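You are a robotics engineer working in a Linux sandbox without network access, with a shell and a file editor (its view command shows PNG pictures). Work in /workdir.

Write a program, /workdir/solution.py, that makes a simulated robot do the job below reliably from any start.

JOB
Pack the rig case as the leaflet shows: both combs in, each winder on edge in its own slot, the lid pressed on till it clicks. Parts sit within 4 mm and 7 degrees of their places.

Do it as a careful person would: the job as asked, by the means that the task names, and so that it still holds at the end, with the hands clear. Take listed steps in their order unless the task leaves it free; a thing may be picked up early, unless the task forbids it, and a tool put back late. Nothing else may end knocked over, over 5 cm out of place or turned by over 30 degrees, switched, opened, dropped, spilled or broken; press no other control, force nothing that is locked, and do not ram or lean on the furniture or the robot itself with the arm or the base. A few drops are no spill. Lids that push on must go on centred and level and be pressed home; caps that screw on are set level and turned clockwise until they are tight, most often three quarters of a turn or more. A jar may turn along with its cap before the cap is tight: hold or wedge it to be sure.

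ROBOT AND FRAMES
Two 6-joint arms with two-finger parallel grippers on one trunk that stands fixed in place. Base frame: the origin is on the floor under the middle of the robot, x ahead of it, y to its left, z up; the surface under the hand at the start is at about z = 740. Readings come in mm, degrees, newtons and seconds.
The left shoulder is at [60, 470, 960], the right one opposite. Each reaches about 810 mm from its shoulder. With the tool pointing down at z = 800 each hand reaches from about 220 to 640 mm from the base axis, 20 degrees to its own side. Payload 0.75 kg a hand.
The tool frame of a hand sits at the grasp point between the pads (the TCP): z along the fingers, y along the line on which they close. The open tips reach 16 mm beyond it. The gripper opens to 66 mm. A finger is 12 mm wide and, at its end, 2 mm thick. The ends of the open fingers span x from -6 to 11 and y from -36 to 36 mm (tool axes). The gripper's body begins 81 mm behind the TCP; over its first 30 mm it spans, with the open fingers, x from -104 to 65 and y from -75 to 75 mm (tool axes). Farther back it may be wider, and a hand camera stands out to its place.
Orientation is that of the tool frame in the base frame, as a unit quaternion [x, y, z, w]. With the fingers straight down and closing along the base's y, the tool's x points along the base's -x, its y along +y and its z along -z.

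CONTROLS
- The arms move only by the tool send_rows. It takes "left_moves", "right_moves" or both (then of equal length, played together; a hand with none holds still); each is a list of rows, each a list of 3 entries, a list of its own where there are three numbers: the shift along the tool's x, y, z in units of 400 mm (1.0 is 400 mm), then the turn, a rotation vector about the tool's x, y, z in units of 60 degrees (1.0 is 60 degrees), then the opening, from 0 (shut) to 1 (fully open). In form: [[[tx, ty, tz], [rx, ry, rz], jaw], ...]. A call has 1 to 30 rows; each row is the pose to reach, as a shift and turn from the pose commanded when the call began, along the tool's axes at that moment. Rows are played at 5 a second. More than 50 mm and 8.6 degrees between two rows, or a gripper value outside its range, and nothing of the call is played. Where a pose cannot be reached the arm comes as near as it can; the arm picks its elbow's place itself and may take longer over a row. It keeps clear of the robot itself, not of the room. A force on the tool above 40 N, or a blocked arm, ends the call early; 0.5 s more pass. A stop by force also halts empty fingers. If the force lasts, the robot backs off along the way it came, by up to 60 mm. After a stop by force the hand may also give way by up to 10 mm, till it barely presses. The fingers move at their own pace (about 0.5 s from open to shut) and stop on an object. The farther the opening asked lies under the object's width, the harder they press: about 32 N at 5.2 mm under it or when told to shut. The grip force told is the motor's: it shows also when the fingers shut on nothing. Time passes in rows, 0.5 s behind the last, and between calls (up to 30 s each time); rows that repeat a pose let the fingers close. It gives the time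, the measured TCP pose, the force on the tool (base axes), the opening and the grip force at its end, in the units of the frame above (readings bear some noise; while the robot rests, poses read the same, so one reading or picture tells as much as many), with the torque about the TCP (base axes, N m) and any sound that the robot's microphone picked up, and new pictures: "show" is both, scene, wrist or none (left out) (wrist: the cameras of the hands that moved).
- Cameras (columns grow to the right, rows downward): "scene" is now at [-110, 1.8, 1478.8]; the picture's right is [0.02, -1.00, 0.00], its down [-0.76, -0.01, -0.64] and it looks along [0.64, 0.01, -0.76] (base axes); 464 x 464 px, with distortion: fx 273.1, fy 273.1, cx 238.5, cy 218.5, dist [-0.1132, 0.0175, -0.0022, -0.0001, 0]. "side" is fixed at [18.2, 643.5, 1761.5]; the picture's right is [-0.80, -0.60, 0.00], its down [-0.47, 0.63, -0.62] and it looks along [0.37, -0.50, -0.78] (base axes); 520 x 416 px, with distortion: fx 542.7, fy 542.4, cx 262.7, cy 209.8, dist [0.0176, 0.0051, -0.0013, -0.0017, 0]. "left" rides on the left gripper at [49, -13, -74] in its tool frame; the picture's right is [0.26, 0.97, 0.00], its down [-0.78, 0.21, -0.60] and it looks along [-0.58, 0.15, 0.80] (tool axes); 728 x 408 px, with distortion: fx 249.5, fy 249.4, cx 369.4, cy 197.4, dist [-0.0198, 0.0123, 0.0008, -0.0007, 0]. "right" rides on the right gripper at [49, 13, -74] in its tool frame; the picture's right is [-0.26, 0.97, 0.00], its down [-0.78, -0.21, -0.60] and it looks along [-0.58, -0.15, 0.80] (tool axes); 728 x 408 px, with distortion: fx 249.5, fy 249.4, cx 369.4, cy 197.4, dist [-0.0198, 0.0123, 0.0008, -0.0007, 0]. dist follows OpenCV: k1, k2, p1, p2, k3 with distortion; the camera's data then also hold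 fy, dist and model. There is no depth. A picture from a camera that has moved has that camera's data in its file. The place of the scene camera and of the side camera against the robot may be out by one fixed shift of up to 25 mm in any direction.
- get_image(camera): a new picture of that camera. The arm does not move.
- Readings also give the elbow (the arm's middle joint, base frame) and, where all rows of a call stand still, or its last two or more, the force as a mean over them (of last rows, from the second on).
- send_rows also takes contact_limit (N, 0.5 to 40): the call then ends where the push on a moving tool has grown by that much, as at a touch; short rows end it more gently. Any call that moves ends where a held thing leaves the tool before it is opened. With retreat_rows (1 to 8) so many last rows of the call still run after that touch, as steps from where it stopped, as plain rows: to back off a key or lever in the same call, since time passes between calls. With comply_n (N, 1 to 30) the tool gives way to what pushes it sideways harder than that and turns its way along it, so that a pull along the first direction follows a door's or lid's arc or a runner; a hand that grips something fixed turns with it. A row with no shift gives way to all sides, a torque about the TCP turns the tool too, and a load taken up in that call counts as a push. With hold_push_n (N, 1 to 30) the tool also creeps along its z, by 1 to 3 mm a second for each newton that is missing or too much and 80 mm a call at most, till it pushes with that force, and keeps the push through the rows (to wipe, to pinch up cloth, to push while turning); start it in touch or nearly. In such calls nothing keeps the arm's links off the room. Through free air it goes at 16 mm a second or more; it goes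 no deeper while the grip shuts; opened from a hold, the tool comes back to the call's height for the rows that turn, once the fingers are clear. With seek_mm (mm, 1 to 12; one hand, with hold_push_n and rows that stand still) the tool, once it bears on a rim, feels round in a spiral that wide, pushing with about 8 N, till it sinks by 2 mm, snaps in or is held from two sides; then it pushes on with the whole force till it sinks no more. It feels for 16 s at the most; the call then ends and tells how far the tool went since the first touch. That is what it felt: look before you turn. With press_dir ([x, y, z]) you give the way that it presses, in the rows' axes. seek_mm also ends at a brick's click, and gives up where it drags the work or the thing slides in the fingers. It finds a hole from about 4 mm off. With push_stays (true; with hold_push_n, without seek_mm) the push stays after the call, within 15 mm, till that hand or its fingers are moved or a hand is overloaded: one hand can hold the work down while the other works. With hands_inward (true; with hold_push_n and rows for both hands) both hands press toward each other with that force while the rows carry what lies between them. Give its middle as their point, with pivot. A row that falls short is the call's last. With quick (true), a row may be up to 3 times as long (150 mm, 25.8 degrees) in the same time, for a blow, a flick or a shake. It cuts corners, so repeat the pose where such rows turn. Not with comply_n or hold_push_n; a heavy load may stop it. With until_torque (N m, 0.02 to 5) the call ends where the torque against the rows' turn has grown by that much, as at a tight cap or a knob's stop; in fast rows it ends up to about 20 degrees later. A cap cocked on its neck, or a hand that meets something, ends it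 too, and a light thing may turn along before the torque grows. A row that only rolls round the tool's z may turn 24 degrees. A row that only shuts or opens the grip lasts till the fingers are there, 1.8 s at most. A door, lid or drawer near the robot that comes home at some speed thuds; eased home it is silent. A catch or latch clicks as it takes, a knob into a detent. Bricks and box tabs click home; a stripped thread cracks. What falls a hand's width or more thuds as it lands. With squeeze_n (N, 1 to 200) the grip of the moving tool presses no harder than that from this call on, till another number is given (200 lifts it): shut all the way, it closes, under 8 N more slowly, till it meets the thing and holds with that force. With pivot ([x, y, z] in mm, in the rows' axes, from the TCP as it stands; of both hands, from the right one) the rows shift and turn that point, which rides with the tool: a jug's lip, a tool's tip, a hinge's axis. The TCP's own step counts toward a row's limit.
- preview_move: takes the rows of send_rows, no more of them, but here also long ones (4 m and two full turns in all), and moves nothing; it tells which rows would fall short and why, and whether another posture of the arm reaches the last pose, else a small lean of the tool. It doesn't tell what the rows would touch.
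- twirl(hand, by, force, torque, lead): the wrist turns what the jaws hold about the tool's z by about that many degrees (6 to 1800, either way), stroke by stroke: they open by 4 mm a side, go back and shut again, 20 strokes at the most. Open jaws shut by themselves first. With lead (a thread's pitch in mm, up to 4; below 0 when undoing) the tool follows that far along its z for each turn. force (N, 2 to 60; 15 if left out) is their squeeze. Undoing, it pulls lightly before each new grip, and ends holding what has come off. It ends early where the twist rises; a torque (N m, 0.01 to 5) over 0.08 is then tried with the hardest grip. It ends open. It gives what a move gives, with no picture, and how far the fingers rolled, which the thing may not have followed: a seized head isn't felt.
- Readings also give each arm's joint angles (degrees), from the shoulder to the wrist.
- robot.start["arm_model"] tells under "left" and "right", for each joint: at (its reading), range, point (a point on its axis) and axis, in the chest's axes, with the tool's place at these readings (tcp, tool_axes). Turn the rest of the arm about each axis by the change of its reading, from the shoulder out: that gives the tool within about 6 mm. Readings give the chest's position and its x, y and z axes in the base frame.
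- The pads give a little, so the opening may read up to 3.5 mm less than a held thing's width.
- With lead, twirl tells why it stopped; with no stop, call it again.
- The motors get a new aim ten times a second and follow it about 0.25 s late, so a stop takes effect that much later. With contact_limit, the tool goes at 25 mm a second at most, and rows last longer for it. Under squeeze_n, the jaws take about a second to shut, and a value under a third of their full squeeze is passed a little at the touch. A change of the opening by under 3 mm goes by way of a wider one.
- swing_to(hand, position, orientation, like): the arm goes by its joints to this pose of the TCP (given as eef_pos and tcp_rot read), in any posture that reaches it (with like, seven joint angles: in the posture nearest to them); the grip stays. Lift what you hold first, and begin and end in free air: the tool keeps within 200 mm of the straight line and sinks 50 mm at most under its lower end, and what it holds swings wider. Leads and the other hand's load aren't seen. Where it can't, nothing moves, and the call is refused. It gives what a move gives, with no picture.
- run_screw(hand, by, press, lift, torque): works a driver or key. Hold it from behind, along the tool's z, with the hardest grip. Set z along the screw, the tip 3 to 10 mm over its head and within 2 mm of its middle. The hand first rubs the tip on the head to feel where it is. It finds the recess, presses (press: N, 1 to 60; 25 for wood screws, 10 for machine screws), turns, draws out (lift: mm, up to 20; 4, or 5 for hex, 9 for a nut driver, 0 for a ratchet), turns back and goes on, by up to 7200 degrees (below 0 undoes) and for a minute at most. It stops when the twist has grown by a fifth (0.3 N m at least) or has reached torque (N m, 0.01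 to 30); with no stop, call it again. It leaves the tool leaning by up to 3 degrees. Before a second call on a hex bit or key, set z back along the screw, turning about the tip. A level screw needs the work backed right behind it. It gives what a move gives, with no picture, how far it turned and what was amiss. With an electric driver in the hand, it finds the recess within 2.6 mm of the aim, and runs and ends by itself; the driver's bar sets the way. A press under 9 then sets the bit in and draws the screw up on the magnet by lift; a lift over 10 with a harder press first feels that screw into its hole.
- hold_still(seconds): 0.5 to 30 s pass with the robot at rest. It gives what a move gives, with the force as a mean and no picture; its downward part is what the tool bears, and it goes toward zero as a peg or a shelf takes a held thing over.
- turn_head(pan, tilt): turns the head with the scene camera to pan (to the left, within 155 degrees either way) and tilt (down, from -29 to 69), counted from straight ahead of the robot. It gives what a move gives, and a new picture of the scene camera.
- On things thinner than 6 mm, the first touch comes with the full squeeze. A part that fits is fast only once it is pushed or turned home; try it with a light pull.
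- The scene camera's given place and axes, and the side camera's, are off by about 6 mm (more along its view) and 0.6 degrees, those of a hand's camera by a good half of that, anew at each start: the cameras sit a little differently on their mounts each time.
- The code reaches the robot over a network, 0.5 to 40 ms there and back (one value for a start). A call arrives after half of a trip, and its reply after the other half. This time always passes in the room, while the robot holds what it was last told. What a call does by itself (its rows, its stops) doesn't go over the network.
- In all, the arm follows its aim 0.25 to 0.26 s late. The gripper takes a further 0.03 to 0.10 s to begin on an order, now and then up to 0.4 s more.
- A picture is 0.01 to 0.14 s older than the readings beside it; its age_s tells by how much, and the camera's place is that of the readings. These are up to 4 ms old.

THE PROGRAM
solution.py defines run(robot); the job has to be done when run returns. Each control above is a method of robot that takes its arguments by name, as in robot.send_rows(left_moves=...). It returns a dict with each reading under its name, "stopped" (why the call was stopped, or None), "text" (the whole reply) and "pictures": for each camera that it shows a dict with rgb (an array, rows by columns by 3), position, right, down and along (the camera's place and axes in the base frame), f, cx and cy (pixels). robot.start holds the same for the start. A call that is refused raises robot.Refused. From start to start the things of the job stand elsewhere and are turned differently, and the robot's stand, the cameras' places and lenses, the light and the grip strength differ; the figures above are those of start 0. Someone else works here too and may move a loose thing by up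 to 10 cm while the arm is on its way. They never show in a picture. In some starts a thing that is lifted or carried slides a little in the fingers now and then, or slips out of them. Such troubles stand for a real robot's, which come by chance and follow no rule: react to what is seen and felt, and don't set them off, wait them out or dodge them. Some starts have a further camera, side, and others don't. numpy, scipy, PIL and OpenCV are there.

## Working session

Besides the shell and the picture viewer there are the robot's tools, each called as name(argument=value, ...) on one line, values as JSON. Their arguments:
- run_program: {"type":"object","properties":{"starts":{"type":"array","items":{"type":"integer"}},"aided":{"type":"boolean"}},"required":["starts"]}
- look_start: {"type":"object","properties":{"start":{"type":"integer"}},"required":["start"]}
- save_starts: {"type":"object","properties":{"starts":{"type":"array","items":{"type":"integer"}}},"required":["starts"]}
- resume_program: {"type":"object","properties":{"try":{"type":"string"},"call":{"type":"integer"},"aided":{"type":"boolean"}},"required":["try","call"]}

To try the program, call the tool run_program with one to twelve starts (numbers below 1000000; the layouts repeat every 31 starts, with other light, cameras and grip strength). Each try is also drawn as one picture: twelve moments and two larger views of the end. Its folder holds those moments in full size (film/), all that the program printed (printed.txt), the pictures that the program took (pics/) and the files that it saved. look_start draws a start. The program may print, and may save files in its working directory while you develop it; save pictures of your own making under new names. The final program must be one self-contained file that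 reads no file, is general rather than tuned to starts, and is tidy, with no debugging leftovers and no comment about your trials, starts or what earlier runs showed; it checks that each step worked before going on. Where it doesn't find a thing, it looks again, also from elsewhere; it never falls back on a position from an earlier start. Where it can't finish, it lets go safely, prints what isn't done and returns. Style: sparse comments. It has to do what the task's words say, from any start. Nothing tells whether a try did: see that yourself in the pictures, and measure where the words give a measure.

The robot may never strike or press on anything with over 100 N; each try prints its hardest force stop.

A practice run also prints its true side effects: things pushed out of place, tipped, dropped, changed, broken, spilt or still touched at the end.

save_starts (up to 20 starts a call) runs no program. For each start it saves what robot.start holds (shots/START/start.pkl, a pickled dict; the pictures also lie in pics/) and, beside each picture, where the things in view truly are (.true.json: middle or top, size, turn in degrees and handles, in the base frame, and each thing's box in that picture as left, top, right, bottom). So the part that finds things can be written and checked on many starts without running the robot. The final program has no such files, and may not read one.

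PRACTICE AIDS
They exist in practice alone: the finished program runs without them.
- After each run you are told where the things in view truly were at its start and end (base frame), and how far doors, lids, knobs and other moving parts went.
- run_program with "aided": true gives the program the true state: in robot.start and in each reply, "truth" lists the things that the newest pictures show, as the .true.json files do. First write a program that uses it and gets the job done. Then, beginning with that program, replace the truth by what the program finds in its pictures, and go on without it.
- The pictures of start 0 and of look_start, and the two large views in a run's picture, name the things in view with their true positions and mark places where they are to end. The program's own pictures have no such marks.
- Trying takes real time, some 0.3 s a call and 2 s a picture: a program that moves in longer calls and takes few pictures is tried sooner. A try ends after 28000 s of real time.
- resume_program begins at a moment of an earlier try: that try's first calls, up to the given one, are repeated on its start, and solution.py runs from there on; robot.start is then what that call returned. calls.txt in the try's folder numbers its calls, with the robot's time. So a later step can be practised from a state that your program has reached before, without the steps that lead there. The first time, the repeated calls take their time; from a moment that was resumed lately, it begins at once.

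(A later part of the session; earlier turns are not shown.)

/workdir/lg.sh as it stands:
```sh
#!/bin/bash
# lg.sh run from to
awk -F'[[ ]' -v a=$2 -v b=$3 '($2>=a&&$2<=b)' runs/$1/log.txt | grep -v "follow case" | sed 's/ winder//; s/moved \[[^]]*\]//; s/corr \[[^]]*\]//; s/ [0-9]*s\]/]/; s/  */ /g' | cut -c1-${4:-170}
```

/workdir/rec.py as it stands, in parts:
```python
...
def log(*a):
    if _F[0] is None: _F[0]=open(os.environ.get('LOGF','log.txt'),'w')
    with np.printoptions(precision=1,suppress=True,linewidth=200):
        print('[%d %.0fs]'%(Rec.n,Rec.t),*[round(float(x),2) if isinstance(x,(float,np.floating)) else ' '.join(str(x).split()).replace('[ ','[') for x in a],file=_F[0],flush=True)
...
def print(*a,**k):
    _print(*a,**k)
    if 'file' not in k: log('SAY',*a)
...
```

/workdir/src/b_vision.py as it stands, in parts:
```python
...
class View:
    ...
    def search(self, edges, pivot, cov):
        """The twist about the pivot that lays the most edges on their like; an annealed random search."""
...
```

run_program(starts=[6201,6202,6203,6206,6212,6218,6220,6223,6224,6226,6227,6228])

```text
start 6201: the program ran to its end; ended at 696 s after 475 calls; force stops 0; side effects: none; picture: runs/024_start6201/film.png
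truly, at the start (base frame, mm): slotted comb middle [328.0, 117.0, 760.0], turned -168.0 degrees; long red winder middle [474.0, 257.0, 767.0], turned -90.0 degrees; long yellow winder middle [520.0, 257.0, 767.0], turned -90.0 degrees; long blue winder middle [382.0, 257.0, 767.0], turned -90.0 degrees; long orange winder middle [566.0, 257.0, 767.0], turned -90.0 degrees; long green winder middle [428.0, 257.0, 767.0], turned -90.0 degrees; slotted comb middle [327.0, -114.0, 760.0], turned -178.0 degrees; short blue winder middle [627.0, 249.0, 767.0], turned -83.0 degrees; short green winder middle [617.0, 104.0, 767.0], turned 12.0 degrees; short orange winder middle [384.0, 123.0, 767.0], turned -84.0 degrees; short red winder middle [416.0, 135.0, 767.0], turned -90.0 degrees; short yellow winder middle [508.0, 135.0, 767.0], turned -90.0 degrees; case lid middle [564.0, -345.0, 777.0], turned -79.0 degrees; case kit board middle [482.0, -55.0, 750.0], turned -90.0 degrees; rig case middle [507.0, -55.0, 764.0], turned -90.0 degrees; red boot sock middle [527.0, 431.0, 743.0], its own corners (two of the hem, then the upper outer ends) [[708.0, 388.0, 746.0], [533.0, 515.0, 741.0], [332.0, 416.0, 742.0], [370.0, 350.0, 746.0]], the middle of its top edge [555.0, 420.0, 742.0], 100% lying open
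truly, at the end (base frame, mm): slotted comb middle [508.0, -9.0, 764.0], turned 90.0 degrees; long red winder middle [456.0, -11.0, 774.0], turned 90.0 degrees; long yellow winder middle [482.0, -6.0, 774.0], turned 91.0 degrees; long blue winder middle [508.0, -10.0, 774.0], turned -89.0 degrees; long orange winder middle [534.0, -10.0, 774.0], turned -90.0 degrees; long green winder middle [560.0, -9.0, 774.0], turned -90.0 degrees; slotted comb middle [508.0, -123.0, 764.0], turned 90.0 degrees; short blue winder middle [456.0, -124.0, 774.0], turned -90.0 degrees; short green winder middle [482.0, -124.0, 774.0], turned 88.0 degrees; short orange winder middle [508.0, -124.0, 774.0], turned -91.0 degrees; short red winder middle [534.0, -123.0, 774.0], turned -90.0 degrees; short yellow winder middle [560.0, -124.0, 774.0], turned -90.0 degrees; case lid middle [508.0, -54.0, 796.0], turned 90.0 degrees; red boot sock middle [527.0, 494.0, 745.0], its own corners (two of the hem, then the upper outer ends) [[707.0, 451.0, 748.0], [533.0, 578.0, 743.0], [334.0, 478.0, 743.0], [370.0, 415.0, 752.0]], the middle of its top edge [555.0, 484.0, 746.0], 100% lying open; red boot sock middle [527.0, 431.0, 743.0], its own corners (two of the hem, then the upper outer ends) [[708.0, 388.0, 746.0], [533.0, 515.0, 741.0], [332.0, 416.0, 742.0], [370.0, 350.0, 746.0]], the middle of its top edge [555.0, 420.0, 742.0], 100% lying open
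The case is packed and its lid has clicked.

start 6202: the program ran to its end; ended at 790 s after 518 calls; force stops 0; side effects: none; picture: runs/024_start6202/film.png
truly, at the start (base frame, mm): slotted comb middle [311.0, -110.0, 755.0], turned -178.0 degrees; long red winder middle [474.0, 157.0, 767.0], turned -90.0 degrees; long yellow winder middle [520.0, 157.0, 767.0], turned -90.0 degrees; long blue winder middle [344.0, 156.0, 767.0], turned 121.0 degrees; long orange winder middle [652.0, 57.0, 755.0], turned -90.0 degrees; long green winder middle [428.0, 157.0, 767.0], turned -90.0 degrees; slotted comb middle [630.0, -126.0, 760.0], turned 6.0 degrees; short blue winder middle [670.0, 196.0, 751.0], turned -116.0 degrees; short green winder middle [600.0, 35.0, 767.0], turned -90.0 degrees; short orange winder middle [375.0, -170.0, 767.0], turned 103.0 degrees; short red winder middle [375.0, 57.0, 767.0], turned 17.0 degrees; short yellow winder middle [508.0, 35.0, 767.0], turned -90.0 degrees; case lid middle [480.0, -444.0, 777.0], turned -21.0 degrees; rig case middle [507.0, -155.0, 764.0], turned -90.0 degrees; case kit board middle [482.0, -155.0, 750.0], turned -90.0 degrees; red boot sock middle [527.0, 394.0, 745.0], its own corners (two of the hem, then the upper outer ends) [[708.0, 350.0, 748.0], [534.0, 478.0, 743.0], [334.0, 378.0, 743.0], [370.0, 315.0, 752.0]], the middle of its top edge [555.0, 383.0, 746.0], 100% lying open
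truly, at the end (base frame, mm): slotted comb middle [508.0, -109.0, 764.0], turned -90.0 degrees; long red winder middle [456.0, -108.0, 774.0], turned -90.0 degrees; long yellow winder middle [482.0, -109.0, 774.0], turned -92.0 degrees; long blue winder middle [508.0, -108.0, 774.0], turned 89.0 degrees; long orange winder middle [534.0, -109.0, 774.0], turned -90.0 degrees; long green winder middle [560.0, -109.0, 774.0], turned -89.0 degrees; slotted comb middle [508.0, -224.0, 764.0], turned -90.0 degrees; short blue winder middle [455.0, -223.0, 774.0], turned -89.0 degrees; short green winder middle [481.0, -224.0, 774.0], turned -90.0 degrees; short orange winder middle [507.0, -225.0, 774.0], turned -90.0 degrees; short red winder middle [533.0, -224.0, 774.0], turned 90.0 degrees; short yellow winder middle [560.0, -224.0, 774.0], turned -90.0 degrees; case lid middle [508.0, -155.0, 796.0], turned 90.0 degrees; red boot sock middle [527.0, 394.0, 745.0], its own corners (two of the hem, then the upper outer ends) [[708.0, 350.0, 748.0], [534.0, 478.0, 743.0], [334.0, 378.0, 743.0], [370.0, 315.0, 752.0]], the middle of its top edge [555.0, 383.0, 746.0], 100% lying open; red boot sock middle [527.0, 331.0, 743.0], its own corners (two of the hem, then the upper outer ends) [[708.0, 287.0, 746.0], [533.0, 415.0, 741.0], [333.0, 316.0, 742.0], [370.0, 250.0, 746.0]], the middle of its top edge [555.0, 319.0, 742.0], 100% lying open
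short blue winder: the fingers missed it
The case is packed and its lid has clicked.

start 6203: the program ran to its end; ended at 733 s after 481 calls; force stops 0; side effects: none; picture: runs/024_start6203/film.png
truly, at the start (base frame, mm): slotted comb middle [334.0, 163.0, 760.0], turned 15.0 degrees; long red winder middle [474.0, 357.0, 767.0], turned -90.0 degrees; long yellow winder middle [520.0, 357.0, 767.0], turned -90.0 degrees; long blue winder middle [342.0, 369.0, 767.0], turned 33.0 degrees; long orange winder middle [653.0, 355.0, 765.0], turned -159.0 degrees; long green winder middle [428.0, 357.0, 767.0], turned -90.0 degrees; slotted comb middle [364.0, -21.0, 760.0], turned 0.0 degrees; short blue winder middle [325.0, 279.0, 767.0], turned 160.0 degrees; short green winder middle [667.0, 106.0, 745.0], turned -97.0 degrees; short orange winder middle [462.0, 235.0, 767.0], turned -90.0 degrees; short red winder middle [391.0, 148.0, 767.0], turned -91.0 degrees; short yellow winder middle [300.0, 8.0, 745.0], turned -100.0 degrees; case lid middle [439.0, -249.0, 777.0], turned -36.0 degrees; red boot sock middle [527.0, 531.0, 743.0], its own corners (two of the hem, then the upper outer ends) [[708.0, 488.0, 746.0], [533.0, 615.0, 741.0], [332.0, 516.0, 742.0], [370.0, 450.0, 746.0]], the middle of its top edge [555.0, 520.0, 742.0], 100% lying open; case kit board middle [482.0, 45.0, 750.0], turned -90.0 degrees; rig case middle [507.0, 45.0, 764.0], turned -90.0 degrees
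truly, at the end (base frame, mm): slotted comb middle [507.0, 91.0, 764.0], turned -90.0 degrees; long red winder middle [454.0, 92.0, 774.0], turned -90.0 degrees; long yellow winder middle [481.0, 91.0, 774.0], turned -90.0 degrees; long blue winder middle [507.0, 90.0, 774.0], turned 90.0 degrees; long orange winder middle [533.0, 90.0, 774.0], turned 90.0 degrees; long green winder middle [559.0, 89.0, 774.0], turned -90.0 degrees; slotted comb middle [508.0, -24.0, 764.0], turned -90.0 degrees; short blue winder middle [456.0, -25.0, 774.0], turned -90.0 degrees; short green winder middle [482.0, -26.0, 774.0], turned 90.0 degrees; short orange winder middle [508.0, -24.0, 774.0], turned -90.0 degrees; short red winder middle [534.0, -25.0, 774.0], turned -90.0 degrees; short yellow winder middle [560.0, -24.0, 774.0], turned -90.0 degrees; case lid middle [508.0, 45.0, 796.0], turned 90.0 degrees; red boot sock middle [527.0, 531.0, 743.0], its own corners (two of the hem, then the upper outer ends) [[708.0, 488.0, 746.0], [533.0, 615.0, 741.0], [332.0, 516.0, 742.0], [370.0, 450.0, 746.0]], the middle of its top edge [555.0, 520.0, 742.0], 100% lying open; red boot sock middle [527.0, 594.0, 745.0], its own corners (two of the hem, then the upper outer ends) [[707.0, 551.0, 748.0], [533.0, 678.0, 743.0], [334.0, 578.0, 743.0], [370.0, 515.0, 752.0]], the middle of its top edge [555.0, 584.0, 746.0], 100% lying open
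The case is packed and its lid has clicked.

start 6206: the program ran to its end; ended at 799 s after 545 calls; force stops 0; side effects: none; picture: runs/024_start6206/film.png
truly, at the start (base frame, mm): slotted comb middle [364.0, 39.0, 760.0], turned -149.0 degrees; long red winder middle [474.0, 207.0, 767.0], turned -90.0 degrees; long yellow winder middle [520.0, 207.0, 767.0], turned -90.0 degrees; long blue winder middle [382.0, 207.0, 767.0], turned -90.0 degrees; long orange winder middle [566.0, 207.0, 767.0], turned -90.0 degrees; long green winder middle [428.0, 207.0, 767.0], turned -90.0 degrees; slotted comb middle [352.0, -181.0, 760.0], turned 28.0 degrees; short blue winder middle [662.0, 148.0, 745.0], turned 97.0 degrees; short green winder middle [577.0, 72.0, 767.0], turned -96.0 degrees; short orange winder middle [462.0, 85.0, 767.0], turned -90.0 degrees; short red winder middle [344.0, 215.0, 767.0], turned -86.0 degrees; short yellow winder middle [679.0, 226.0, 751.0], turned -135.0 degrees; case lid middle [452.0, -395.0, 777.0], turned 0.0 degrees; rig case middle [507.0, -105.0, 764.0], turned -90.0 degrees; case kit board middle [482.0, -105.0, 750.0], turned -90.0 degrees; red boot sock middle [527.0, 444.0, 745.0], its own corners (two of the hem, then the upper outer ends) [[708.0, 400.0, 748.0], [534.0, 528.0, 743.0], [334.0, 428.0, 743.0], [370.0, 365.0, 752.0]], the middle of its top edge [555.0, 433.0, 746.0], 100% lying open
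truly, at the end (base frame, mm): slotted comb middle [508.0, -59.0, 764.0], turned 90.0 degrees; long red winder middle [457.0, -59.0, 774.0], turned -90.0 degrees; long yellow winder middle [482.0, -60.0, 774.0], turned -90.0 degrees; long blue winder middle [508.0, -59.0, 774.0], turned -89.0 degrees; long orange winder middle [534.0, -59.0, 774.0], turned -90.0 degrees; long green winder middle [561.0, -62.0, 774.0], turned -90.0 degrees; slotted comb middle [508.0, -174.0, 764.0], turned 90.0 degrees; short blue winder middle [456.0, -174.0, 774.0], turned 90.0 degrees; short green winder middle [483.0, -173.0, 774.0], turned -90.0 degrees; short orange winder middle [508.0, -174.0, 774.0], turned -89.0 degrees; short red winder middle [534.0, -174.0, 774.0], turned -90.0 degrees; short yellow winder middle [560.0, -174.0, 774.0], turned -90.0 degrees; case lid middle [508.0, -105.0, 795.0], turned -90.0 degrees; red boot sock middle [527.0, 444.0, 745.0], its own corners (two of the hem, then the upper outer ends) [[708.0, 400.0, 748.0], [534.0, 528.0, 743.0], [334.0, 428.0, 743.0], [370.0, 365.0, 752.0]], the middle of its top edge [555.0, 433.0, 746.0], 100% lying open; red boot sock middle [527.0, 381.0, 743.0], its own corners (two of the hem, then the upper outer ends) [[708.0, 337.0, 746.0], [533.0, 465.0, 741.0], [333.0, 366.0, 742.0], [370.0, 300.0, 746.0]], the middle of its top edge [555.0, 369.0, 742.0], 100% lying open
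The case is packed and its lid has clicked.

start 6212: the program ran to its end; ended at 709 s after 474 calls; force stops 0; side effects: none; picture: runs/024_start6212/film.png
truly, at the start (base frame, mm): slotted comb middle [247.0, -225.0, 755.0], turned 179.0 degrees; long red winder middle [424.0, 207.0, 767.0], turned -90.0 degrees; long yellow winder middle [470.0, 207.0, 767.0], turned -90.0 degrees; long blue winder middle [297.0, 220.0, 767.0], turned 75.0 degrees; long orange winder middle [516.0, 207.0, 767.0], turned -90.0 degrees; long green winder middle [260.0, -21.0, 755.0], turned -89.0 degrees; slotted comb middle [314.0, -171.0, 760.0], turned 0.0 degrees; short blue winder middle [578.0, 243.0, 767.0], turned 34.0 degrees; short green winder middle [576.0, 17.0, 767.0], turned 66.0 degrees; short orange winder middle [412.0, 85.0, 767.0], turned -90.0 degrees; short red winder middle [366.0, 85.0, 767.0], turned -90.0 degrees; short yellow winder middle [458.0, 85.0, 767.0], turned -90.0 degrees; case lid middle [410.0, -438.0, 777.0], turned 21.0 degrees; case kit board middle [432.0, -105.0, 750.0], turned -90.0 degrees; rig case middle [457.0, -105.0, 764.0], turned -90.0 degrees; red boot sock middle [477.0, 381.0, 743.0], its own corners (two of the hem, then the upper outer ends) [[658.0, 338.0, 746.0], [483.0, 465.0, 741.0], [282.0, 366.0, 742.0], [320.0, 300.0, 746.0]], the middle of its top edge [505.0, 370.0, 742.0], 100% lying open
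truly, at the end (base frame, mm): slotted comb middle [457.0, -173.0, 764.0], turned 90.0 degrees; long red winder middle [405.0, -58.0, 774.0], turned -89.0 degrees; long yellow winder middle [431.0, -59.0, 774.0], turned -89.0 degrees; long blue winder middle [457.0, -58.0, 774.0], turned -89.0 degrees; long orange winder middle [483.0, -60.0, 774.0], turned -90.0 degrees; long green winder middle [509.0, -59.0, 774.0], turned -90.0 degrees; slotted comb middle [457.0, -59.0, 764.0], turned 90.0 degrees; short blue winder middle [405.0, -174.0, 774.0], turned 90.0 degrees; short green winder middle [431.0, -174.0, 774.0], turned 90.0 degrees; short orange winder middle [457.0, -173.0, 774.0], turned 90.0 degrees; short red winder middle [483.0, -174.0, 774.0], turned 90.0 degrees; short yellow winder middle [509.0, -173.0, 774.0], turned -90.0 degrees; case lid middle [458.0, -104.0, 795.0], turned -90.0 degrees; red boot sock middle [477.0, 444.0, 745.0], its own corners (two of the hem, then the upper outer ends) [[657.0, 401.0, 748.0], [483.0, 528.0, 743.0], [284.0, 428.0, 743.0], [320.0, 365.0, 752.0]], the middle of its top edge [505.0, 433.0, 746.0], 100% lying open; red boot sock middle [477.0, 381.0, 743.0], its own corners (two of the hem, then the upper outer ends) [[658.0, 338.0, 746.0], [483.0, 465.0, 741.0], [282.0, 366.0, 742.0], [320.0, 300.0, 746.0]], the middle of its top edge [505.0, 370.0, 742.0], 100% lying open
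The case is packed and its lid has clicked.

start 6218: the program ran to its end; ended at 713 s after 459 calls; force stops 0; side effects: none; picture: runs/024_start6218/film.png
truly, at the start (base frame, mm): slotted comb middle [364.0, 151.0, 760.0], turned 0.0 degrees; long red winder middle [474.0, 357.0, 767.0], turned -90.0 degrees; long yellow winder middle [520.0, 357.0, 767.0], turned -90.0 degrees; long blue winder middle [382.0, 357.0, 767.0], turned -90.0 degrees; long orange winder middle [566.0, 357.0, 767.0], turned -90.0 degrees; long green winder middle [338.0, 309.0, 767.0], turned -96.0 degrees; slotted comb middle [305.0, -55.0, 755.0], turned -5.0 degrees; short blue winder middle [616.0, 368.0, 767.0], turned 62.0 degrees; short green winder middle [600.0, 235.0, 767.0], turned -90.0 degrees; short orange winder middle [492.0, 204.0, 767.0], turned 179.0 degrees; short red winder middle [308.0, 146.0, 755.0], turned -91.0 degrees; short yellow winder middle [332.0, 41.0, 767.0], turned 1.0 degrees; case lid middle [492.0, -291.0, 777.0], turned 96.0 degrees; rig case middle [507.0, 45.0, 764.0], turned -90.0 degrees; case kit board middle [482.0, 45.0, 750.0], turned -90.0 degrees
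truly, at the end (base frame, mm): slotted comb middle [508.0, 90.0, 764.0], turned -90.0 degrees; long red winder middle [455.0, 89.0, 774.0], turned 90.0 degrees; long yellow winder middle [482.0, 90.0, 774.0], turned -90.0 degrees; long blue winder middle [508.0, 90.0, 774.0], turned -90.0 degrees; long orange winder middle [533.0, 89.0, 774.0], turned 90.0 degrees; long green winder middle [559.0, 90.0, 774.0], turned -90.0 degrees; slotted comb middle [508.0, -24.0, 764.0], turned 90.0 degrees; short blue winder middle [456.0, -26.0, 774.0], turned -90.0 degrees; short green winder middle [482.0, -27.0, 774.0], turned -90.0 degrees; short orange winder middle [508.0, -24.0, 774.0], turned 90.0 degrees; short red winder middle [534.0, -23.0, 774.0], turned -90.0 degrees; short yellow winder middle [560.0, -23.0, 774.0], turned 90.0 degrees; case lid middle [508.0, 45.0, 795.0], turned -90.0 degrees; red boot sock middle [527.0, 531.0, 743.0], its own corners (two of the hem, then the upper outer ends) [[708.0, 487.0, 746.0], [533.0, 615.0, 741.0], [333.0, 516.0, 742.0], [370.0, 450.0, 746.0]], the middle of its top edge [555.0, 519.0, 742.0], 100% lying open; red boot sock middle [527.0, 594.0, 745.0], its own corners (two of the hem, then the upper outer ends) [[708.0, 550.0, 748.0], [534.0, 678.0, 743.0], [334.0, 578.0, 743.0], [370.0, 515.0, 752.0]], the middle of its top edge [555.0, 583.0, 746.0], 100% lying open
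The case is packed and its lid has clicked.

start 6220: the program ran to its end; ended at 733 s after 495 calls; force stops 0; side effects: none; picture: runs/024_start6220/film.png
truly, at the start (base frame, mm): slotted comb middle [364.0, 51.0, 760.0], turned 0.0 degrees; long red winder middle [651.0, 253.0, 766.0], turned 151.0 degrees; long yellow winder middle [520.0, 257.0, 767.0], turned -90.0 degrees; long blue winder middle [382.0, 257.0, 767.0], turned -90.0 degrees; long orange winder middle [566.0, 257.0, 767.0], turned -90.0 degrees; long green winder middle [428.0, 257.0, 767.0], turned -90.0 degrees; slotted comb middle [364.0, -121.0, 760.0], turned 0.0 degrees; short blue winder middle [554.0, 135.0, 767.0], turned -90.0 degrees; short green winder middle [600.0, 135.0, 767.0], turned -90.0 degrees; short orange winder middle [462.0, 135.0, 767.0], turned -90.0 degrees; short red winder middle [313.0, 228.0, 755.0], turned 87.0 degrees; short yellow winder middle [348.0, 163.0, 767.0], turned -175.0 degrees; case lid middle [477.0, -339.0, 777.0], turned 3.0 degrees; case kit board middle [482.0, -55.0, 750.0], turned -90.0 degrees; rig case middle [507.0, -55.0, 764.0], turned -90.0 degrees
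truly, at the end (base frame, mm): slotted comb middle [507.0, -9.0, 764.0], turned -90.0 degrees; long red winder middle [455.0, -8.0, 774.0], turned 90.0 degrees; long yellow winder middle [481.0, -7.0, 774.0], turned -92.0 degrees; long blue winder middle [507.0, -9.0, 774.0], turned 90.0 degrees; long orange winder middle [534.0, -9.0, 774.0], turned -90.0 degrees; long green winder middle [559.0, -8.0, 774.0], turned -90.0 degrees; slotted comb middle [508.0, -124.0, 764.0], turned 90.0 degrees; short blue winder middle [456.0, -125.0, 774.0], turned -90.0 degrees; short green winder middle [482.0, -124.0, 774.0], turned -91.0 degrees; short orange winder middle [508.0, -124.0, 774.0], turned 90.0 degrees; short red winder middle [535.0, -123.0, 774.0], turned 90.0 degrees; short yellow winder middle [560.0, -123.0, 774.0], turned -90.0 degrees; case lid middle [507.0, -55.0, 795.0], turned -90.0 degrees; red boot sock middle [527.0, 494.0, 745.0], its own corners (two of the hem, then the upper outer ends) [[708.0, 450.0, 748.0], [534.0, 578.0, 743.0], [334.0, 478.0, 743.0], [370.0, 415.0, 752.0]], the middle of its top edge [555.0, 483.0, 746.0], 100% lying open; red boot sock middle [527.0, 431.0, 743.0], its own corners (two of the hem, then the upper outer ends) [[708.0, 387.0, 746.0], [533.0, 515.0, 741.0], [333.0, 416.0, 742.0], [370.0, 350.0, 746.0]], the middle of its top edge [555.0, 419.0, 742.0], 100% lying open
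The case is packed and its lid has clicked.

start 6223: the program ran to its end; ended at 839 s after 545 calls; force stops 0; side effects: none; picture: runs/024_start6223/film.png
truly, at the start (base frame, mm): slotted comb middle [368.0, 73.0, 760.0], turned 4.0 degrees; long red winder middle [474.0, 307.0, 767.0], turned -90.0 degrees; long yellow winder middle [307.0, 83.0, 745.0], turned -90.0 degrees; long blue winder middle [382.0, 307.0, 767.0], turned -90.0 degrees; long orange winder middle [299.0, 284.0, 755.0], turned -85.0 degrees; long green winder middle [428.0, 307.0, 767.0], turned -90.0 degrees; slotted comb middle [349.0, -87.0, 760.0], turned 147.0 degrees; short blue winder middle [628.0, 311.0, 767.0], turned 4.0 degrees; short green winder middle [600.0, 185.0, 767.0], turned -90.0 degrees; short orange winder middle [462.0, 185.0, 767.0], turned -90.0 degrees; short red winder middle [639.0, 215.0, 767.0], turned 91.0 degrees; short yellow winder middle [579.0, 369.0, 767.0], turned 30.0 degrees; case lid middle [446.0, -352.0, 777.0], turned 42.0 degrees; case kit board middle [482.0, -5.0, 750.0], turned -90.0 degrees; rig case middle [507.0, -5.0, 764.0], turned -90.0 degrees
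truly, at the end (base frame, mm): slotted comb middle [507.0, 41.0, 764.0], turned -90.0 degrees; long red winder middle [455.0, 41.0, 774.0], turned -90.0 degrees; long yellow winder middle [481.0, 43.0, 774.0], turned -89.0 degrees; long blue winder middle [507.0, 42.0, 774.0], turned -90.0 degrees; long orange winder middle [533.0, 40.0, 774.0], turned 90.0 degrees; long green winder middle [559.0, 41.0, 774.0], turned -90.0 degrees; slotted comb middle [508.0, -74.0, 764.0], turned -90.0 degrees; short blue winder middle [456.0, -75.0, 774.0], turned -90.0 degrees; short green winder middle [482.0, -74.0, 774.0], turned -90.0 degrees; short orange winder middle [508.0, -73.0, 774.0], turned -90.0 degrees; short red winder middle [534.0, -72.0, 774.0], turned 90.0 degrees; short yellow winder middle [560.0, -73.0, 774.0], turned 90.0 degrees; case lid middle [508.0, -4.0, 796.0], turned -90.0 degrees; red boot sock middle [527.0, 481.0, 743.0], its own corners (two of the hem, then the upper outer ends) [[708.0, 438.0, 746.0], [533.0, 565.0, 741.0], [332.0, 466.0, 742.0], [370.0, 400.0, 746.0]], the middle of its top edge [555.0, 470.0, 742.0], 100% lying open; red boot sock middle [527.0, 544.0, 745.0], its own corners (two of the hem, then the upper outer ends) [[707.0, 501.0, 748.0], [533.0, 628.0, 743.0], [334.0, 528.0, 743.0], [370.0, 465.0, 752.0]], the middle of its top edge [555.0, 534.0, 746.0], 100% lying open
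The case is packed and its lid has clicked.

start 6224: the program ran to its end; ended at 844 s after 538 calls; force stops 0; side effects: none; picture: runs/024_start6224/film.png
truly, at the start (base frame, mm): slotted comb middle [356.0, 100.0, 760.0], turned -175.0 degrees; long red winder middle [474.0, 257.0, 767.0], turned -90.0 degrees; long yellow winder middle [520.0, 257.0, 767.0], turned -90.0 degrees; long blue winder middle [293.0, 248.0, 745.0], turned 103.0 degrees; long orange winder middle [566.0, 257.0, 767.0], turned -90.0 degrees; long green winder middle [432.0, 192.0, 767.0], turned 95.0 degrees; slotted comb middle [364.0, -93.0, 760.0], turned 160.0 degrees; short blue winder middle [669.0, 248.0, 745.0], turned 75.0 degrees; short green winder middle [655.0, 42.0, 755.0], turned 91.0 degrees; short orange winder middle [462.0, 135.0, 767.0], turned -90.0 degrees; short red winder middle [293.0, 78.0, 755.0], turned 92.0 degrees; short yellow winder middle [367.0, 303.0, 767.0], turned 68.0 degrees; case lid middle [530.0, -297.0, 777.0], turned -172.0 degrees; case kit board middle [482.0, -55.0, 750.0], turned -90.0 degrees; rig case middle [507.0, -55.0, 764.0], turned -90.0 degrees
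truly, at the end (base frame, mm): slotted comb middle [508.0, -9.0, 764.0], turned 90.0 degrees; long red winder middle [456.0, -10.0, 774.0], turned -90.0 degrees; long yellow winder middle [482.0, -9.0, 774.0], turned -90.0 degrees; long blue winder middle [508.0, -8.0, 774.0], turned 90.0 degrees; long orange winder middle [535.0, -8.0, 774.0], turned -90.0 degrees; long green winder middle [560.0, -10.0, 774.0], turned 89.0 degrees; slotted comb middle [507.0, -123.0, 764.0], turned 90.0 degrees; short blue winder middle [455.0, -123.0, 774.0], turned 90.0 degrees; short green winder middle [481.0, -122.0, 774.0], turned 89.0 degrees; short orange winder middle [507.0, -123.0, 774.0], turned -90.0 degrees; short red winder middle [533.0, -123.0, 774.0], turned 89.0 degrees; short yellow winder middle [559.0, -122.0, 774.0], turned -90.0 degrees; case lid middle [508.0, -54.0, 796.0], turned -90.0 degrees; red boot sock middle [527.0, 494.0, 745.0], its own corners (two of the hem, then the upper outer ends) [[708.0, 450.0, 748.0], [534.0, 578.0, 743.0], [334.0, 478.0, 743.0], [370.0, 415.0, 752.0]], the middle of its top edge [555.0, 483.0, 746.0], 100% lying open; red boot sock middle [527.0, 431.0, 743.0], its own corners (two of the hem, then the upper outer ends) [[708.0, 387.0, 746.0], [533.0, 515.0, 741.0], [333.0, 416.0, 742.0], [370.0, 350.0, 746.0]], the middle of its top edge [555.0, 419.0, 742.0], 100% lying open
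The case is packed and its lid has clicked.

start 6226: the program ran to its end; ended at 842 s after 556 calls; force stops 0; side effects: none; picture: runs/024_start6226/film.png
truly, at the start (base frame, mm): slotted comb middle [364.0, -49.0, 760.0], turned 0.0 degrees; long red winder middle [474.0, 157.0, 767.0], turned -90.0 degrees; long yellow winder middle [520.0, 157.0, 767.0], turned -90.0 degrees; long blue winder middle [326.0, 138.0, 767.0], turned 78.0 degrees; long orange winder middle [566.0, 157.0, 767.0], turned -90.0 degrees; long green winder middle [405.0, 159.0, 767.0], turned 80.0 degrees; slotted comb middle [359.0, -365.0, 760.0], turned -129.0 degrees; short blue winder middle [664.0, -182.0, 745.0], turned 86.0 degrees; short green winder middle [630.0, 28.0, 767.0], turned -96.0 degrees; short orange winder middle [462.0, 35.0, 767.0], turned -90.0 degrees; short red winder middle [300.0, -60.0, 755.0], turned 92.0 degrees; short yellow winder middle [649.0, 150.0, 766.0], turned 175.0 degrees; case lid middle [562.0, -425.0, 777.0], turned 79.0 degrees; case kit board middle [482.0, -155.0, 750.0], turned -90.0 degrees; rig case middle [507.0, -155.0, 764.0], turned -90.0 degrees; red boot sock middle [527.0, 331.0, 743.0], its own corners (two of the hem, then the upper outer ends) [[708.0, 287.0, 746.0], [533.0, 415.0, 741.0], [333.0, 316.0, 742.0], [370.0, 250.0, 746.0]], the middle of its top edge [555.0, 319.0, 742.0], 100% lying open
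truly, at the end (base frame, mm): slotted comb middle [507.0, -109.0, 764.0], turned -90.0 degrees; long red winder middle [455.0, -110.0, 774.0], turned -91.0 degrees; long yellow winder middle [481.0, -110.0, 774.0], turned -92.0 degrees; long blue winder middle [507.0, -108.0, 774.0], turned 91.0 degrees; long orange winder middle [534.0, -109.0, 774.0], turned -91.0 degrees; long green winder middle [560.0, -109.0, 774.0], turned 90.0 degrees; slotted comb middle [508.0, -224.0, 764.0], turned -90.0 degrees; short blue winder middle [456.0, -224.0, 774.0], turned 90.0 degrees; short green winder middle [482.0, -223.0, 774.0], turned -90.0 degrees; short orange winder middle [508.0, -224.0, 774.0], turned -90.0 degrees; short red winder middle [534.0, -225.0, 774.0], turned 90.0 degrees; short yellow winder middle [560.0, -222.0, 774.0], turned 90.0 degrees; case lid middle [507.0, -155.0, 796.0], turned -90.0 degrees; red boot sock middle [527.0, 394.0, 745.0], its own corners (two of the hem, then the upper outer ends) [[708.0, 350.0, 748.0], [534.0, 478.0, 743.0], [334.0, 378.0, 743.0], [370.0, 315.0, 752.0]], the middle of its top edge [555.0, 383.0, 746.0], 100% lying open; red boot sock middle [527.0, 331.0, 743.0], its own corners (two of the hem, then the upper outer ends) [[708.0, 287.0, 746.0], [533.0, 415.0, 741.0], [333.0, 316.0, 742.0], [370.0, 250.0, 746.0]], the middle of its top edge [555.0, 319.0, 742.0], 100% lying open
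The case is packed and its lid has clicked.

start 6227: the program ran to its end; ended at 993 s after 658 calls; force stops 0; side effects: none; picture: runs/024_start6227/film.png
truly, at the start (base frame, mm): slotted comb middle [414.0, 101.0, 760.0], turned 0.0 degrees; long red winder middle [524.0, 307.0, 767.0], turned -90.0 degrees; long yellow winder middle [641.0, 356.0, 767.0], turned -176.0 degrees; long blue winder middle [432.0, 307.0, 767.0], turned -90.0 degrees; long orange winder middle [344.0, 264.0, 745.0], turned -83.0 degrees; long green winder middle [478.0, 307.0, 767.0], turned -90.0 degrees; slotted comb middle [400.0, -43.0, 760.0], turned -120.0 degrees; short blue winder middle [689.0, 90.0, 767.0], turned 74.0 degrees; short green winder middle [673.0, 255.0, 767.0], turned 113.0 degrees; short orange winder middle [512.0, 185.0, 767.0], turned -90.0 degrees; short red winder middle [354.0, 66.0, 745.0], turned 89.0 degrees; short yellow winder middle [581.0, 147.0, 767.0], turned -1.0 degrees; case lid middle [529.0, -334.0, 777.0], turned -55.0 degrees; case kit board middle [532.0, -5.0, 750.0], turned -90.0 degrees; rig case middle [557.0, -5.0, 764.0], turned -90.0 degrees
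truly, at the end (base frame, mm): slotted comb middle [557.0, 40.0, 764.0], turned 90.0 degrees; long red winder middle [505.0, 39.0, 774.0], turned -91.0 degrees; long yellow winder middle [532.0, 40.0, 774.0], turned 90.0 degrees; long blue winder middle [558.0, 39.0, 774.0], turned -90.0 degrees; long orange winder middle [584.0, 40.0, 774.0], turned -90.0 degrees; long green winder middle [609.0, 39.0, 774.0], turned -90.0 degrees; slotted comb middle [557.0, -74.0, 764.0], turned 90.0 degrees; short blue winder middle [505.0, -74.0, 774.0], turned 90.0 degrees; short green winder middle [531.0, -72.0, 774.0], turned 90.0 degrees; short orange winder middle [557.0, -74.0, 774.0], turned -90.0 degrees; short red winder middle [583.0, -74.0, 774.0], turned 90.0 degrees; short yellow winder middle [609.0, -74.0, 774.0], turned -90.0 degrees; case lid middle [558.0, -5.0, 796.0], turned 90.0 degrees; red boot sock middle [577.0, 481.0, 743.0], its own corners (two of the hem, then the upper outer ends) [[758.0, 437.0, 746.0], [583.0, 565.0, 741.0], [383.0, 466.0, 742.0], [420.0, 400.0, 746.0]], the middle of its top edge [605.0, 469.0, 742.0], 100% lying open; red boot sock middle [577.0, 544.0, 745.0], its own corners (two of the hem, then the upper outer ends) [[758.0, 500.0, 748.0], [584.0, 628.0, 743.0], [384.0, 528.0, 743.0], [420.0, 465.0, 752.0]], the middle of its top edge [605.0, 533.0, 746.0], 100% lying open
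short blue winder: does not go in
The case is packed and its lid has clicked.

start 6228: the program ran to its end; ended at 788 s after 532 calls; force stops 0; side effects: none; picture: runs/024_start6228/film.png
truly, at the start (base frame, mm): slotted comb middle [364.0, 101.0, 760.0], turned 0.0 degrees; long red winder middle [474.0, 307.0, 767.0], turned -90.0 degrees; long yellow winder middle [520.0, 307.0, 767.0], turned -90.0 degrees; long blue winder middle [382.0, 307.0, 767.0], turned -90.0 degrees; long orange winder middle [666.0, 238.0, 745.0], turned 94.0 degrees; long green winder middle [428.0, 307.0, 767.0], turned -90.0 degrees; slotted comb middle [344.0, -88.0, 760.0], turned -145.0 degrees; short blue winder middle [587.0, 365.0, 767.0], turned 25.0 degrees; short green winder middle [618.0, 96.0, 767.0], turned -98.0 degrees; short orange winder middle [297.0, 200.0, 745.0], turned -92.0 degrees; short red winder middle [416.0, 185.0, 767.0], turned -90.0 degrees; short yellow winder middle [508.0, 185.0, 767.0], turned -90.0 degrees; case lid middle [520.0, -329.0, 777.0], turned -174.0 degrees; case kit board middle [482.0, -5.0, 750.0], turned -90.0 degrees; rig case middle [507.0, -5.0, 764.0], turned -90.0 degrees
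truly, at the end (base frame, mm): slotted comb middle [508.0, 41.0, 764.0], turned -90.0 degrees; long red winder middle [456.0, 39.0, 774.0], turned -90.0 degrees; long yellow winder middle [482.0, 40.0, 774.0], turned -89.0 degrees; long blue winder middle [508.0, 39.0, 774.0], turned -89.0 degrees; long orange winder middle [534.0, 40.0, 774.0], turned -89.0 degrees; long green winder middle [560.0, 40.0, 774.0], turned -90.0 degrees; slotted comb middle [507.0, -73.0, 764.0], turned 90.0 degrees; short blue winder middle [455.0, -72.0, 774.0], turned -90.0 degrees; short green winder middle [481.0, -75.0, 774.0], turned -90.0 degrees; short orange winder middle [507.0, -74.0, 774.0], turned 90.0 degrees; short red winder middle [533.0, -72.0, 774.0], turned -90.0 degrees; short yellow winder middle [559.0, -73.0, 774.0], turned -90.0 degrees; case lid middle [508.0, -4.0, 796.0], turned 90.0 degrees; red boot sock middle [527.0, 481.0, 743.0], its own corners (two of the hem, then the upper outer ends) [[708.0, 438.0, 746.0], [533.0, 565.0, 741.0], [332.0, 466.0, 742.0], [370.0, 400.0, 746.0]], the middle of its top edge [555.0, 470.0, 742.0], 100% lying open; red boot sock middle [527.0, 544.0, 745.0], its own corners (two of the hem, then the upper outer ends) [[707.0, 501.0, 748.0], [533.0, 628.0, 743.0], [334.0, 528.0, 743.0], [370.0, 465.0, 752.0]], the middle of its top edge [555.0, 534.0, 746.0], 100% lying open
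The case is packed and its lid has clicked.
```

```bash
cd /workdir && cat fin.py; cat > along.py <<'EOF'
import glob,re,sys,numpy as np
R=[]
for f in sorted(sum((glob.glob('runs/%s/log.txt'%p) for p in sys.argv[1:]),[])):
    home=False
    for l in open(f):
        if ' PLAN ' in l: home=' home ' in l and ('long' in l or 'short' in l); name=' '.join(l.split()[3:5]); P=[]; err=None
        if not home: continue
        v=lambda s:[float(x) for x in s.split()]
        m=re.search(r' p \S+ f \S+ w \d off \[(.*)\]',l)
        if m: P.append(v(m[1]))
        m=re.search(r'follow %s.* True.*est-true \[(.*?)\]'%name,l)
        if m: err=v(m[1])
        m=re.search(r'released off \[(.*)\]',l)
        if m: R.append((f.split('/')[1],l.split()[0],name,P,v(m[1]),err))
a=np.array([[r[3][-1][1],r[4][1],r[4][1]-r[3][-1][1],r[5][1] if r[5] else np.nan] for r in R])
print(len(a),'sd last,released,diff,est-true',np.nanstd(a,0).round(2),'p99',np.nanpercentile(abs(a),99,0).round(1))
for r in R:
    if abs(r[4][1])>2.2 or abs(r[3][-1][1])>2.2: print(*r[:3],[p[1] for p in r[3][-7:]],'z',r[3][-1][2],'rel',r[4][:3],'err',r[5])
EOF
python3 along.py '018*' '019*' '020*' '024*'
```

```text
# fin.py pattern: last true place of every packed part against the case
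import sys
from replay import *
import numpy as np
O={'long': ['red', 'yellow', 'blue', 'orange', 'green'], 'short': ['blue', 'green', 'orange', 'red', 'yellow']}
A={'long':[],'short':[]}
for d in sorted(glob.glob('runs/'+sys.argv[1])):
    T={}
    for n,k,r in records(d):
        if isinstance(r,dict) and r['pictures']:
            for t in r.get('truth',[]):
                if 'yaw' in t: T[t['name']]=t
    b=np.array(T['case kit board']['centre'])+[25,0,2]; s=''
    case=[t for n,t in T.items() if 'case' in n and 'board' not in n and 'lid' not in n][0]
    for kind,y in (('long',45.65),('short',-68.85)):
        for i,c in enumerate(O[kind]):
            t=[t for n,t in T.items() if '%s %s'%(kind,c) in n][0]; e=np.array(t['centre'])-[*case['centre'][:2],b[2]]-[(i-2)*26,y,22]
            if abs(e).max()<8: A[kind].append(e)
            s+=' %4.1f,%4.1f'%tuple(e[:2])
    print(d[5:].ljust(12),(np.array(case['centre'])-b)[:2],s)
for k,a in A.items(): print(k,np.mean(a,0).round(2),np.std(a,0).round(2))
451 sd last,released,diff,est-true [0.8  1.1  0.86 0.8 ] p99 [2.2 2.8 2.5 3.1]
018_start17 [233 long yellow [-1.0, -1.2, -0.7, -1.0, -0.0, 1.3, 1.7] z -0.2 rel [-0.8, 2.5, 0.3] err [-0.0, 0.1, 0.2]
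018_start21 [326 short red [-0.4, 0.0, -0.1, 0.2, 0.4, 0.3, 0.3] z 6.5 rel [1.9, 2.4, 4.0] err [-0.4, 0.0, 4.0]
018_start22 [494 short blue [1.8, -0.3, -0.8, -1.7, 0.6, -1.0, -1.3] z 1.0 rel [0.6, -2.7, 0.8] err [0.4, 0.2, 0.6]
018_start30 [178 long orange [-0.8, -0.4, 0.1, -1.7, -2.3, 2.4, 2.4] z 0.4 rel [1.2, 2.7, 0.9] err [0.4, 0.5, 0.9]
019_start65 [120 long green [-0.8, -0.0, 0.2, 0.1, -1.2, -0.5, -0.7] z -0.7 rel [-0.0, -2.6, 0.6] err [-0.5, -0.2, 0.4]
019_start68 [143 long green [-0.4, -1.1, -0.4, 0.3, -0.0, 0.1, 0.1] z 2.3 rel [0.6, -3.0, 1.1] err [0.4, 0.7, 1.2]
019_start73 [173 long orange [-0.0, -0.4, 0.1, 0.2, -0.7, -1.0, -2.0] z 1.1 rel [0.6, -2.6, 0.6] err [0.0, -0.5, 0.8]
019_start73 [230 long yellow [-1.3, 1.0, -0.1, 0.1, 0.4, -0.5, -2.0] z 1.5 rel [0.3, -2.3, 0.9] err [-0.1, -0.3, 1.0]
019_start86 [301 short yellow [-0.1, -0.9, -0.9, -0.5, -0.1, 0.0, 0.5] z 1.4 rel [0.6, 2.5, 2.6] err [0.0, 0.5, 2.5]
019_start88 [366 short red [-2.0, -0.5, 0.1, 0.4, 0.5, 0.1, -0.1] z -0.5 rel [0.8, -2.8, -0.1] err [0.4, -1.1, 0.0]
020_start3116 [553 short blue [-1.2, -0.9, -0.5, -0.6, -0.9, -0.6, -0.2] z 0.7 rel [-0.5, -2.3, 1.0] err [-0.3, -1.5, 1.1]
020_start3120 [201 long yellow [1.9, -0.9, -0.5, -0.7, -0.4, -1.0, -2.3] z 3.6 rel [0.2, -1.4, 0.9] err [-0.1, -0.1, 0.7]
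020_start3129 [315 short yellow [-0.8, -0.3, -0.1, 0.7, 0.9, 1.0, 1.2] z 0.8 rel [1.9, 3.8, 2.5] err [1.8, 0.1, 2.7]
024_start6201 [209 long yellow [-0.8, -1.0, -0.2, -0.3, -1.1, 0.0, 2.5] z -0.4 rel [-0.7, 1.6, 0.4] err None
024_start6201 [238 long red [-0.2, 0.9, 1.5, 1.0, -0.8, -1.3, -1.2] z 0.2 rel [-0.2, -2.3, 0.2] err None
024_start6202 [399 short green [1.3, 0.3, 0.2, 0.5, -0.5, 0.1, 0.1] z -0.5 rel [-0.5, 2.4, -0.0] err None
024_start6206 [146 long green [-0.6, -0.9, -1.5, 1.0, 2.4, -0.0, -1.9] z -1.1 rel [0.4, -2.9, 0.4] err None
024_start6218 [211 long yellow [-1.9, -2.2, -2.0, -0.8, -0.7, -2.4, -2.5] z 5.3 rel [0.8, -1.9, 6.3] err None
024_start6218 [377 short green [-0.8, -0.4, -0.3, 0.3, 1.3, -0.7, -2.3] z 5.0 rel [0.6, -3.4, 3.3] err None
024_start6220 [451 short blue [1.3, 0.4, -1.5, -0.8, -0.5, -0.2, -0.4] z 0.8 rel [1.3, -3.2, 0.6] err None
024_start6224 [309 short yellow [1.3, 1.4, -0.1, -1.2, -1.3, -1.1, 0.3] z 0.5 rel [0.4, 2.3, 1.3] err None
024_start6226 [361 short red [0.0, -0.7, -0.6, -0.1, -0.9, -0.7, -0.8] z -0.1 rel [0.2, -2.4, 0.6] err None
024_start6228 [450 short green [1.0, 1.3, 1.3, 0.2, -0.2, -0.3, -0.6] z 3.3 rel [0.2, -2.3, 1.4] err None
024_start6228 [477 short blue [0.1, -0.7, -0.6, -0.2, 0.7, 0.4, 0.8] z 0.2 rel [-0.7, 2.4, 0.8] err None
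```

```bash
cd /workdir && n=$(grep "does not go in" runs/024_start6227/log.txt | head -1 | sed 's/\[\([0-9]*\).*/\1/'); ./lg.sh 024_start6227 $((n-75)) $((n+50)) 150 | grep -v "follow case\|look \|confirm" | cut -c1-150
```

```text
[483] grasp off [-0.3 -0.4 0.8 0.1 -0.8 -0.4]
[486] follow short green True 100 0.96 
[486] held [-0. -1. 0.]
[488] follow comb False 0 0.0 
[488] follow short green True 100 0.96 
[489] aligned off [-0.1 -0.4 28.8 0.2 -0.3 0.3]
[490] follow comb False 0 0.0 
[490] follow comb True 135 0.86 
[490] follow comb True 137 0.86 
[490] follow short green True 96 0.91 
[490] p 0.0 f 3.9 w 0 off [0.1 -0.3 28.2 -0.3 -0.3 0.3]
[491] p 0.0 f 3.4 w 0 off [-1. -0.8 22.5 -0.6 0.1 0.3]
[492] p 1.0 f 3.3 w 0 off [-0.3 -0.3 20. -0.5 -0. 0.2]
[493] p 0.0 f 2.4 w 0 off [-1. -0.8 14.4 -0.7 0.2 0.1]
[494] p 1.0 f 3.0 w 0 off [0.2 0. 13.9 -0.5 -0.1 0.1]
[495] p 0.8 f 4.7 w 0 off [-0.3 -0. 10.4 -0.6 0. 0.1]
[496] p 2.3 f 4.3 w 0 off [0.2 0.8 7. -0.5 -0.1 0.2]
[497] p 1.2 f 3.1 w 0 off [-0.3 0.6 1.2 -0.6 0. 0.2]
[498] p 1.9 f 4.0 w 0 off [0.2 1.4 0.4 -0.4 -0.2 0.2]
[501] follow short green True 80 0.93 
[501] released off [-0.6 1.2 0.2 -0.8 0.3 0.1]
[501] PLAN short blue at [131.9 95.4 16.1] left home cost 39.41 face 0 pad [24. 0. 12.] pitch 40.0 skew [-29.6 -6.3 23.4] goal [-52.6 -69.1 21.8] lean
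[504] follow short blue True 132 0.97 
[508] follow short blue True 186 0.99 
[510] grasp off [0.5 1. 0.1 0.2 0. -0.6]
[512] move left err [-1.5 0.3 -6.8 0.3 0.4 -0.2] dq*10 [-0.2 4.7 1.4 -0.8 -0.2 2.6] q [-25. 64. 41. -33. 36. -86.]
[513] follow short blue True 59 0.92 
[513] held [-0. -10. 0.]
[515] follow short blue True 83 0.86 
[516] aligned off [0.2 0.4 26.9 0.2 0. -0.1]
[517] follow comb True 33 0.85 
[517] follow short blue True 82 0.85 
[517] p 0.0 f 3.6 w 0 off [-0.1 0.3 26.3 0.3 0.1 -0.1]
[518] p 0.0 f 3.5 w 0 off [-0.5 1. 22.5 0.3 0.2 -0.1]
[519] p 1.6 f 7.4 w 0 off [-0. 1.1 20.6 0.4 0.2 0.2]
[520] p 5.6 f 9.4 w 0 off [1.2 0.5 21.4 0.1 0.1 0.5]
[521] p 4.7 f 10.4 w 0 off [1.3 0.3 21.4 0.1 0.1 0.4]
[522] p 3.7 f 9.2 w 0 off [1.4 0.2 21.4 0.1 0.1 0.5]
[523] p 2.4 f 8.5 w 0 off [1.1 0.1 21.1 0.2 0.1 0.5]
[524] p 5.6 f 11.0 w 0 off [2.4 -0.1 21.2 0.1 -0.1 0.8]
[526] follow comb False 20 0.8 
[526] follow comb True 53 0.83 
[526] follow comb True 53 0.83 
[526] follow short blue True 87 0.9 
[526] p 4.4 f 8.0 w 1 off [-0.4 -1.1 21. 0.1 -0.5 0.4]
[527] p 3.9 f 7.8 w 1 off [-0.7 -1. 21.5 -0. -0.5 0.3]
[528] p 3.5 f 7.2 w 1 off [-0.2 -0.9 22.1 -0.3 -0.5 0.3]
[529] p 2.8 f 6.9 w 1 off [-1. -0.9 22.3 -0.3 -0.5 0.2]
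[530] p 6.5 f 8.7 w 1 off [-0.7 -0.7 23. -0.6 -0.6 0.2]
[532] follow comb True 25 0.78 
[532] follow comb True 51 0.8 
[532] follow comb True 51 0.78 
[532] follow short blue True 80 0.87 
[532] p 4.9 f 9.1 w 2 off [-0.2 1.3 22.4 -0.4 -0.5 0.2]
[533] p 3.5 f 9.3 w 2 off [-0.8 0.8 22. -0.2 -0.5 0.1]
[534] p 2.5 f 10.0 w 2 off [-0.6 0.3 22. -0.1 -0.4 0.2]
[535] p 5.4 f 10.1 w 2 off [-0.5 0.3 21.8 -0.1 -0.4 0.2]
[537] follow comb True 31 0.82 
[537] follow comb True 44 0.8 
[537] follow comb True 44 0.8 
[537] follow short blue True 85 0.88 
[537] p 5.0 f 9.4 w 3 off [1.9 -1.1 22.3 -0.4 -0.4 0.5]
[539] follow short blue True 82 0.85 
[540] aligned off [0.6 0.4 27. -0.1 -0. 0. ]
[541] follow comb True 33 0.82 
[541] follow short blue True 80 0.85 
[541] p 0.0 f 4.7 w 0 off [0.2 0.3 27.1 -0.1 -0.1 0. ]
[542] p 0.0 f 4.8 w 0 off [-0.1 0. 23.6 -0. -0. 0. ]
[543] p 2.5 f 5.2 w 0 off [0.4 -0.4 22.5 -0.2 -0.3 0. ]
[544] p 5.6 f 8.9 w 0 off [0.9 -0.6 22.6 -0.3 -0.3 0.1]
[545] p 5.4 f 6.3 w 0 off [1.4 -0.6 23.3 -0.7 -0.3 0.2]
[546] p 6.1 f 6.3 w 0 off [1.4 -0.4 23.6 -0.7 -0.3 0.2]
[547] p 6.6 f 5.2 w 0 off [1.4 -0.5 23.6 -0.7 -0.3 0.2]
[549] follow comb True 33 0.87 
[549] follow comb True 47 0.77 
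[549] follow comb True 47 0.77 
[549] follow short blue True 85 0.89 
[549] p 7.1 f 5.4 w 1 off [0.3 1.1 23. -0.5 -0.6 -0. ]
[550] p 7.5 f 6.0 w 1 off [-0.6 0.3 22.9 -0.5 -0.6 -0.1]
[552] follow comb True 31 0.86 
[552] follow comb True 44 0.8 
[552] follow comb True 43 0.8 
[552] follow short blue True 85 0.89 
[552] p 8.5 f 5.6 w 2 off [-0.3 -1.1 22.9 -0.5 -0.8 0. ]
[553] p 9.3 f 4.3 w 2 off [-0.7 -0.8 23.2 -0.7 -0.7 0.1]
[554] p 10.4 f 3.3 w 2 off [-0.8 -0.1 23.8 -0.8 -0.7 0.1]
[555] p 10.9 f 4.3 w 2 off [-0.7 0.1 23.8 -0.8 -0.8 0.1]
[557] follow comb True 38 0.95 
[557] follow short blue True 80 0.84 
[557] p 11.4 f 5.2 w 3 off [1.1 2.8 23.3 -0.9 -0.5 0.2]
[558] SAY short blue: does not go in
[562] aligned off [-0.2 0.9 12.5 0.2 0.1 -0.1]
[563] p 0.0 f 5.4 w 0 off [0.2 0.9 12.1 0.1 0. -0.1]
[564] p 1.1 f 4.9 w 0 off [1.4 0.1 9.8 0. -0.1 0.2]
[565] p 0.8 f 4.3 w 0 off [0.5 0.4 6.1 0.2 0.1 0.2]
[566] p 1.7 f 5.2 w 0 off [0.4 0. 3.6 0.1 -0.1 0.2]
[567] p 1.4 f 5.4 w 0 off [-0.1 -0.1 0.1 0.2 -0. 0.2]
[570] follow short blue True 86 0.91 
[570] released off [0.4 0.2 -0.1 -0.2 -0.3 0.2]
[572] follow comb False 0 0.0 
[574] PLAN short blue at [-114.6 -29.8 14.9] right home cost 0.03 face 0 pad [0. 0. 8.] pitch 16.0 skew [0. 0. 0.] goal [-52. -69.2 21.8] lean 0.06
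[577] follow short blue True 81 0.95 
[581] follow short blue True 142 0.94 
[583] grasp off [0.9 -0.1 2. 0.4 -0.5 -0.2]
[586] follow short blue True 104 0.95 
[586] held [-0. -1. -0.]
[588] follow comb False 0 0.0 
[588] follow short blue True 92 0.84 
[589] aligned off [-1.7 -0.9 23.9 -0.1 0.5 0. ]
[590] follow comb False 0 0.0 
[590] follow comb True 99 0.73 
[590] follow comb True 101 0.74 
[590] follow short blue True 98 0.88 
[590] p 0.0 f 0.9 w 0 off [-1.9 -0.8 24.1 0.1 0.5 -0. ]
[591] p 0.2 f 1.1 w 0 off [-0. -0. 20.7 -0.1 0.6 0.1]
[592] p 0.5 f 1.4 w 0 off [1. 0.5 17.6 -0.2 0.5 0.1]
[593] p 1.2 f 3.3 w 0 off [0.8 0.4 16.9 -0.2 0.6 0.1]
[594] p 0.9 f 2.6 w 0 off [0.9 0.4 15.2 -0.3 0.7 0.1]
[595] p 1.6 f 2.6 w 0 off [1.6 0.4 14.6 -0.2 0.5 0.1]
[596] p 0.0 f 2.4 w 0 off [0.3 -0.6 11.7 -0.3 0.6 0.1]
[597] p 1.1 f 3.2 w 0 off [-0.1 0.1 7.9 -0.1 0.3 -0.1]
[598] p 0.4 f 2.7 w 0 off [-0.6 0.1 2.3 -0.3 0.5 0.1]
[599] p 1.2 f 3.5 w 0 off [-0.4 0.2 0.3 -0.3 0.6 0.2]
[602] follow short blue True 86 0.96 
[602] released off [-0.3 0. 0.1 -0.6 0.4 0.1]
```

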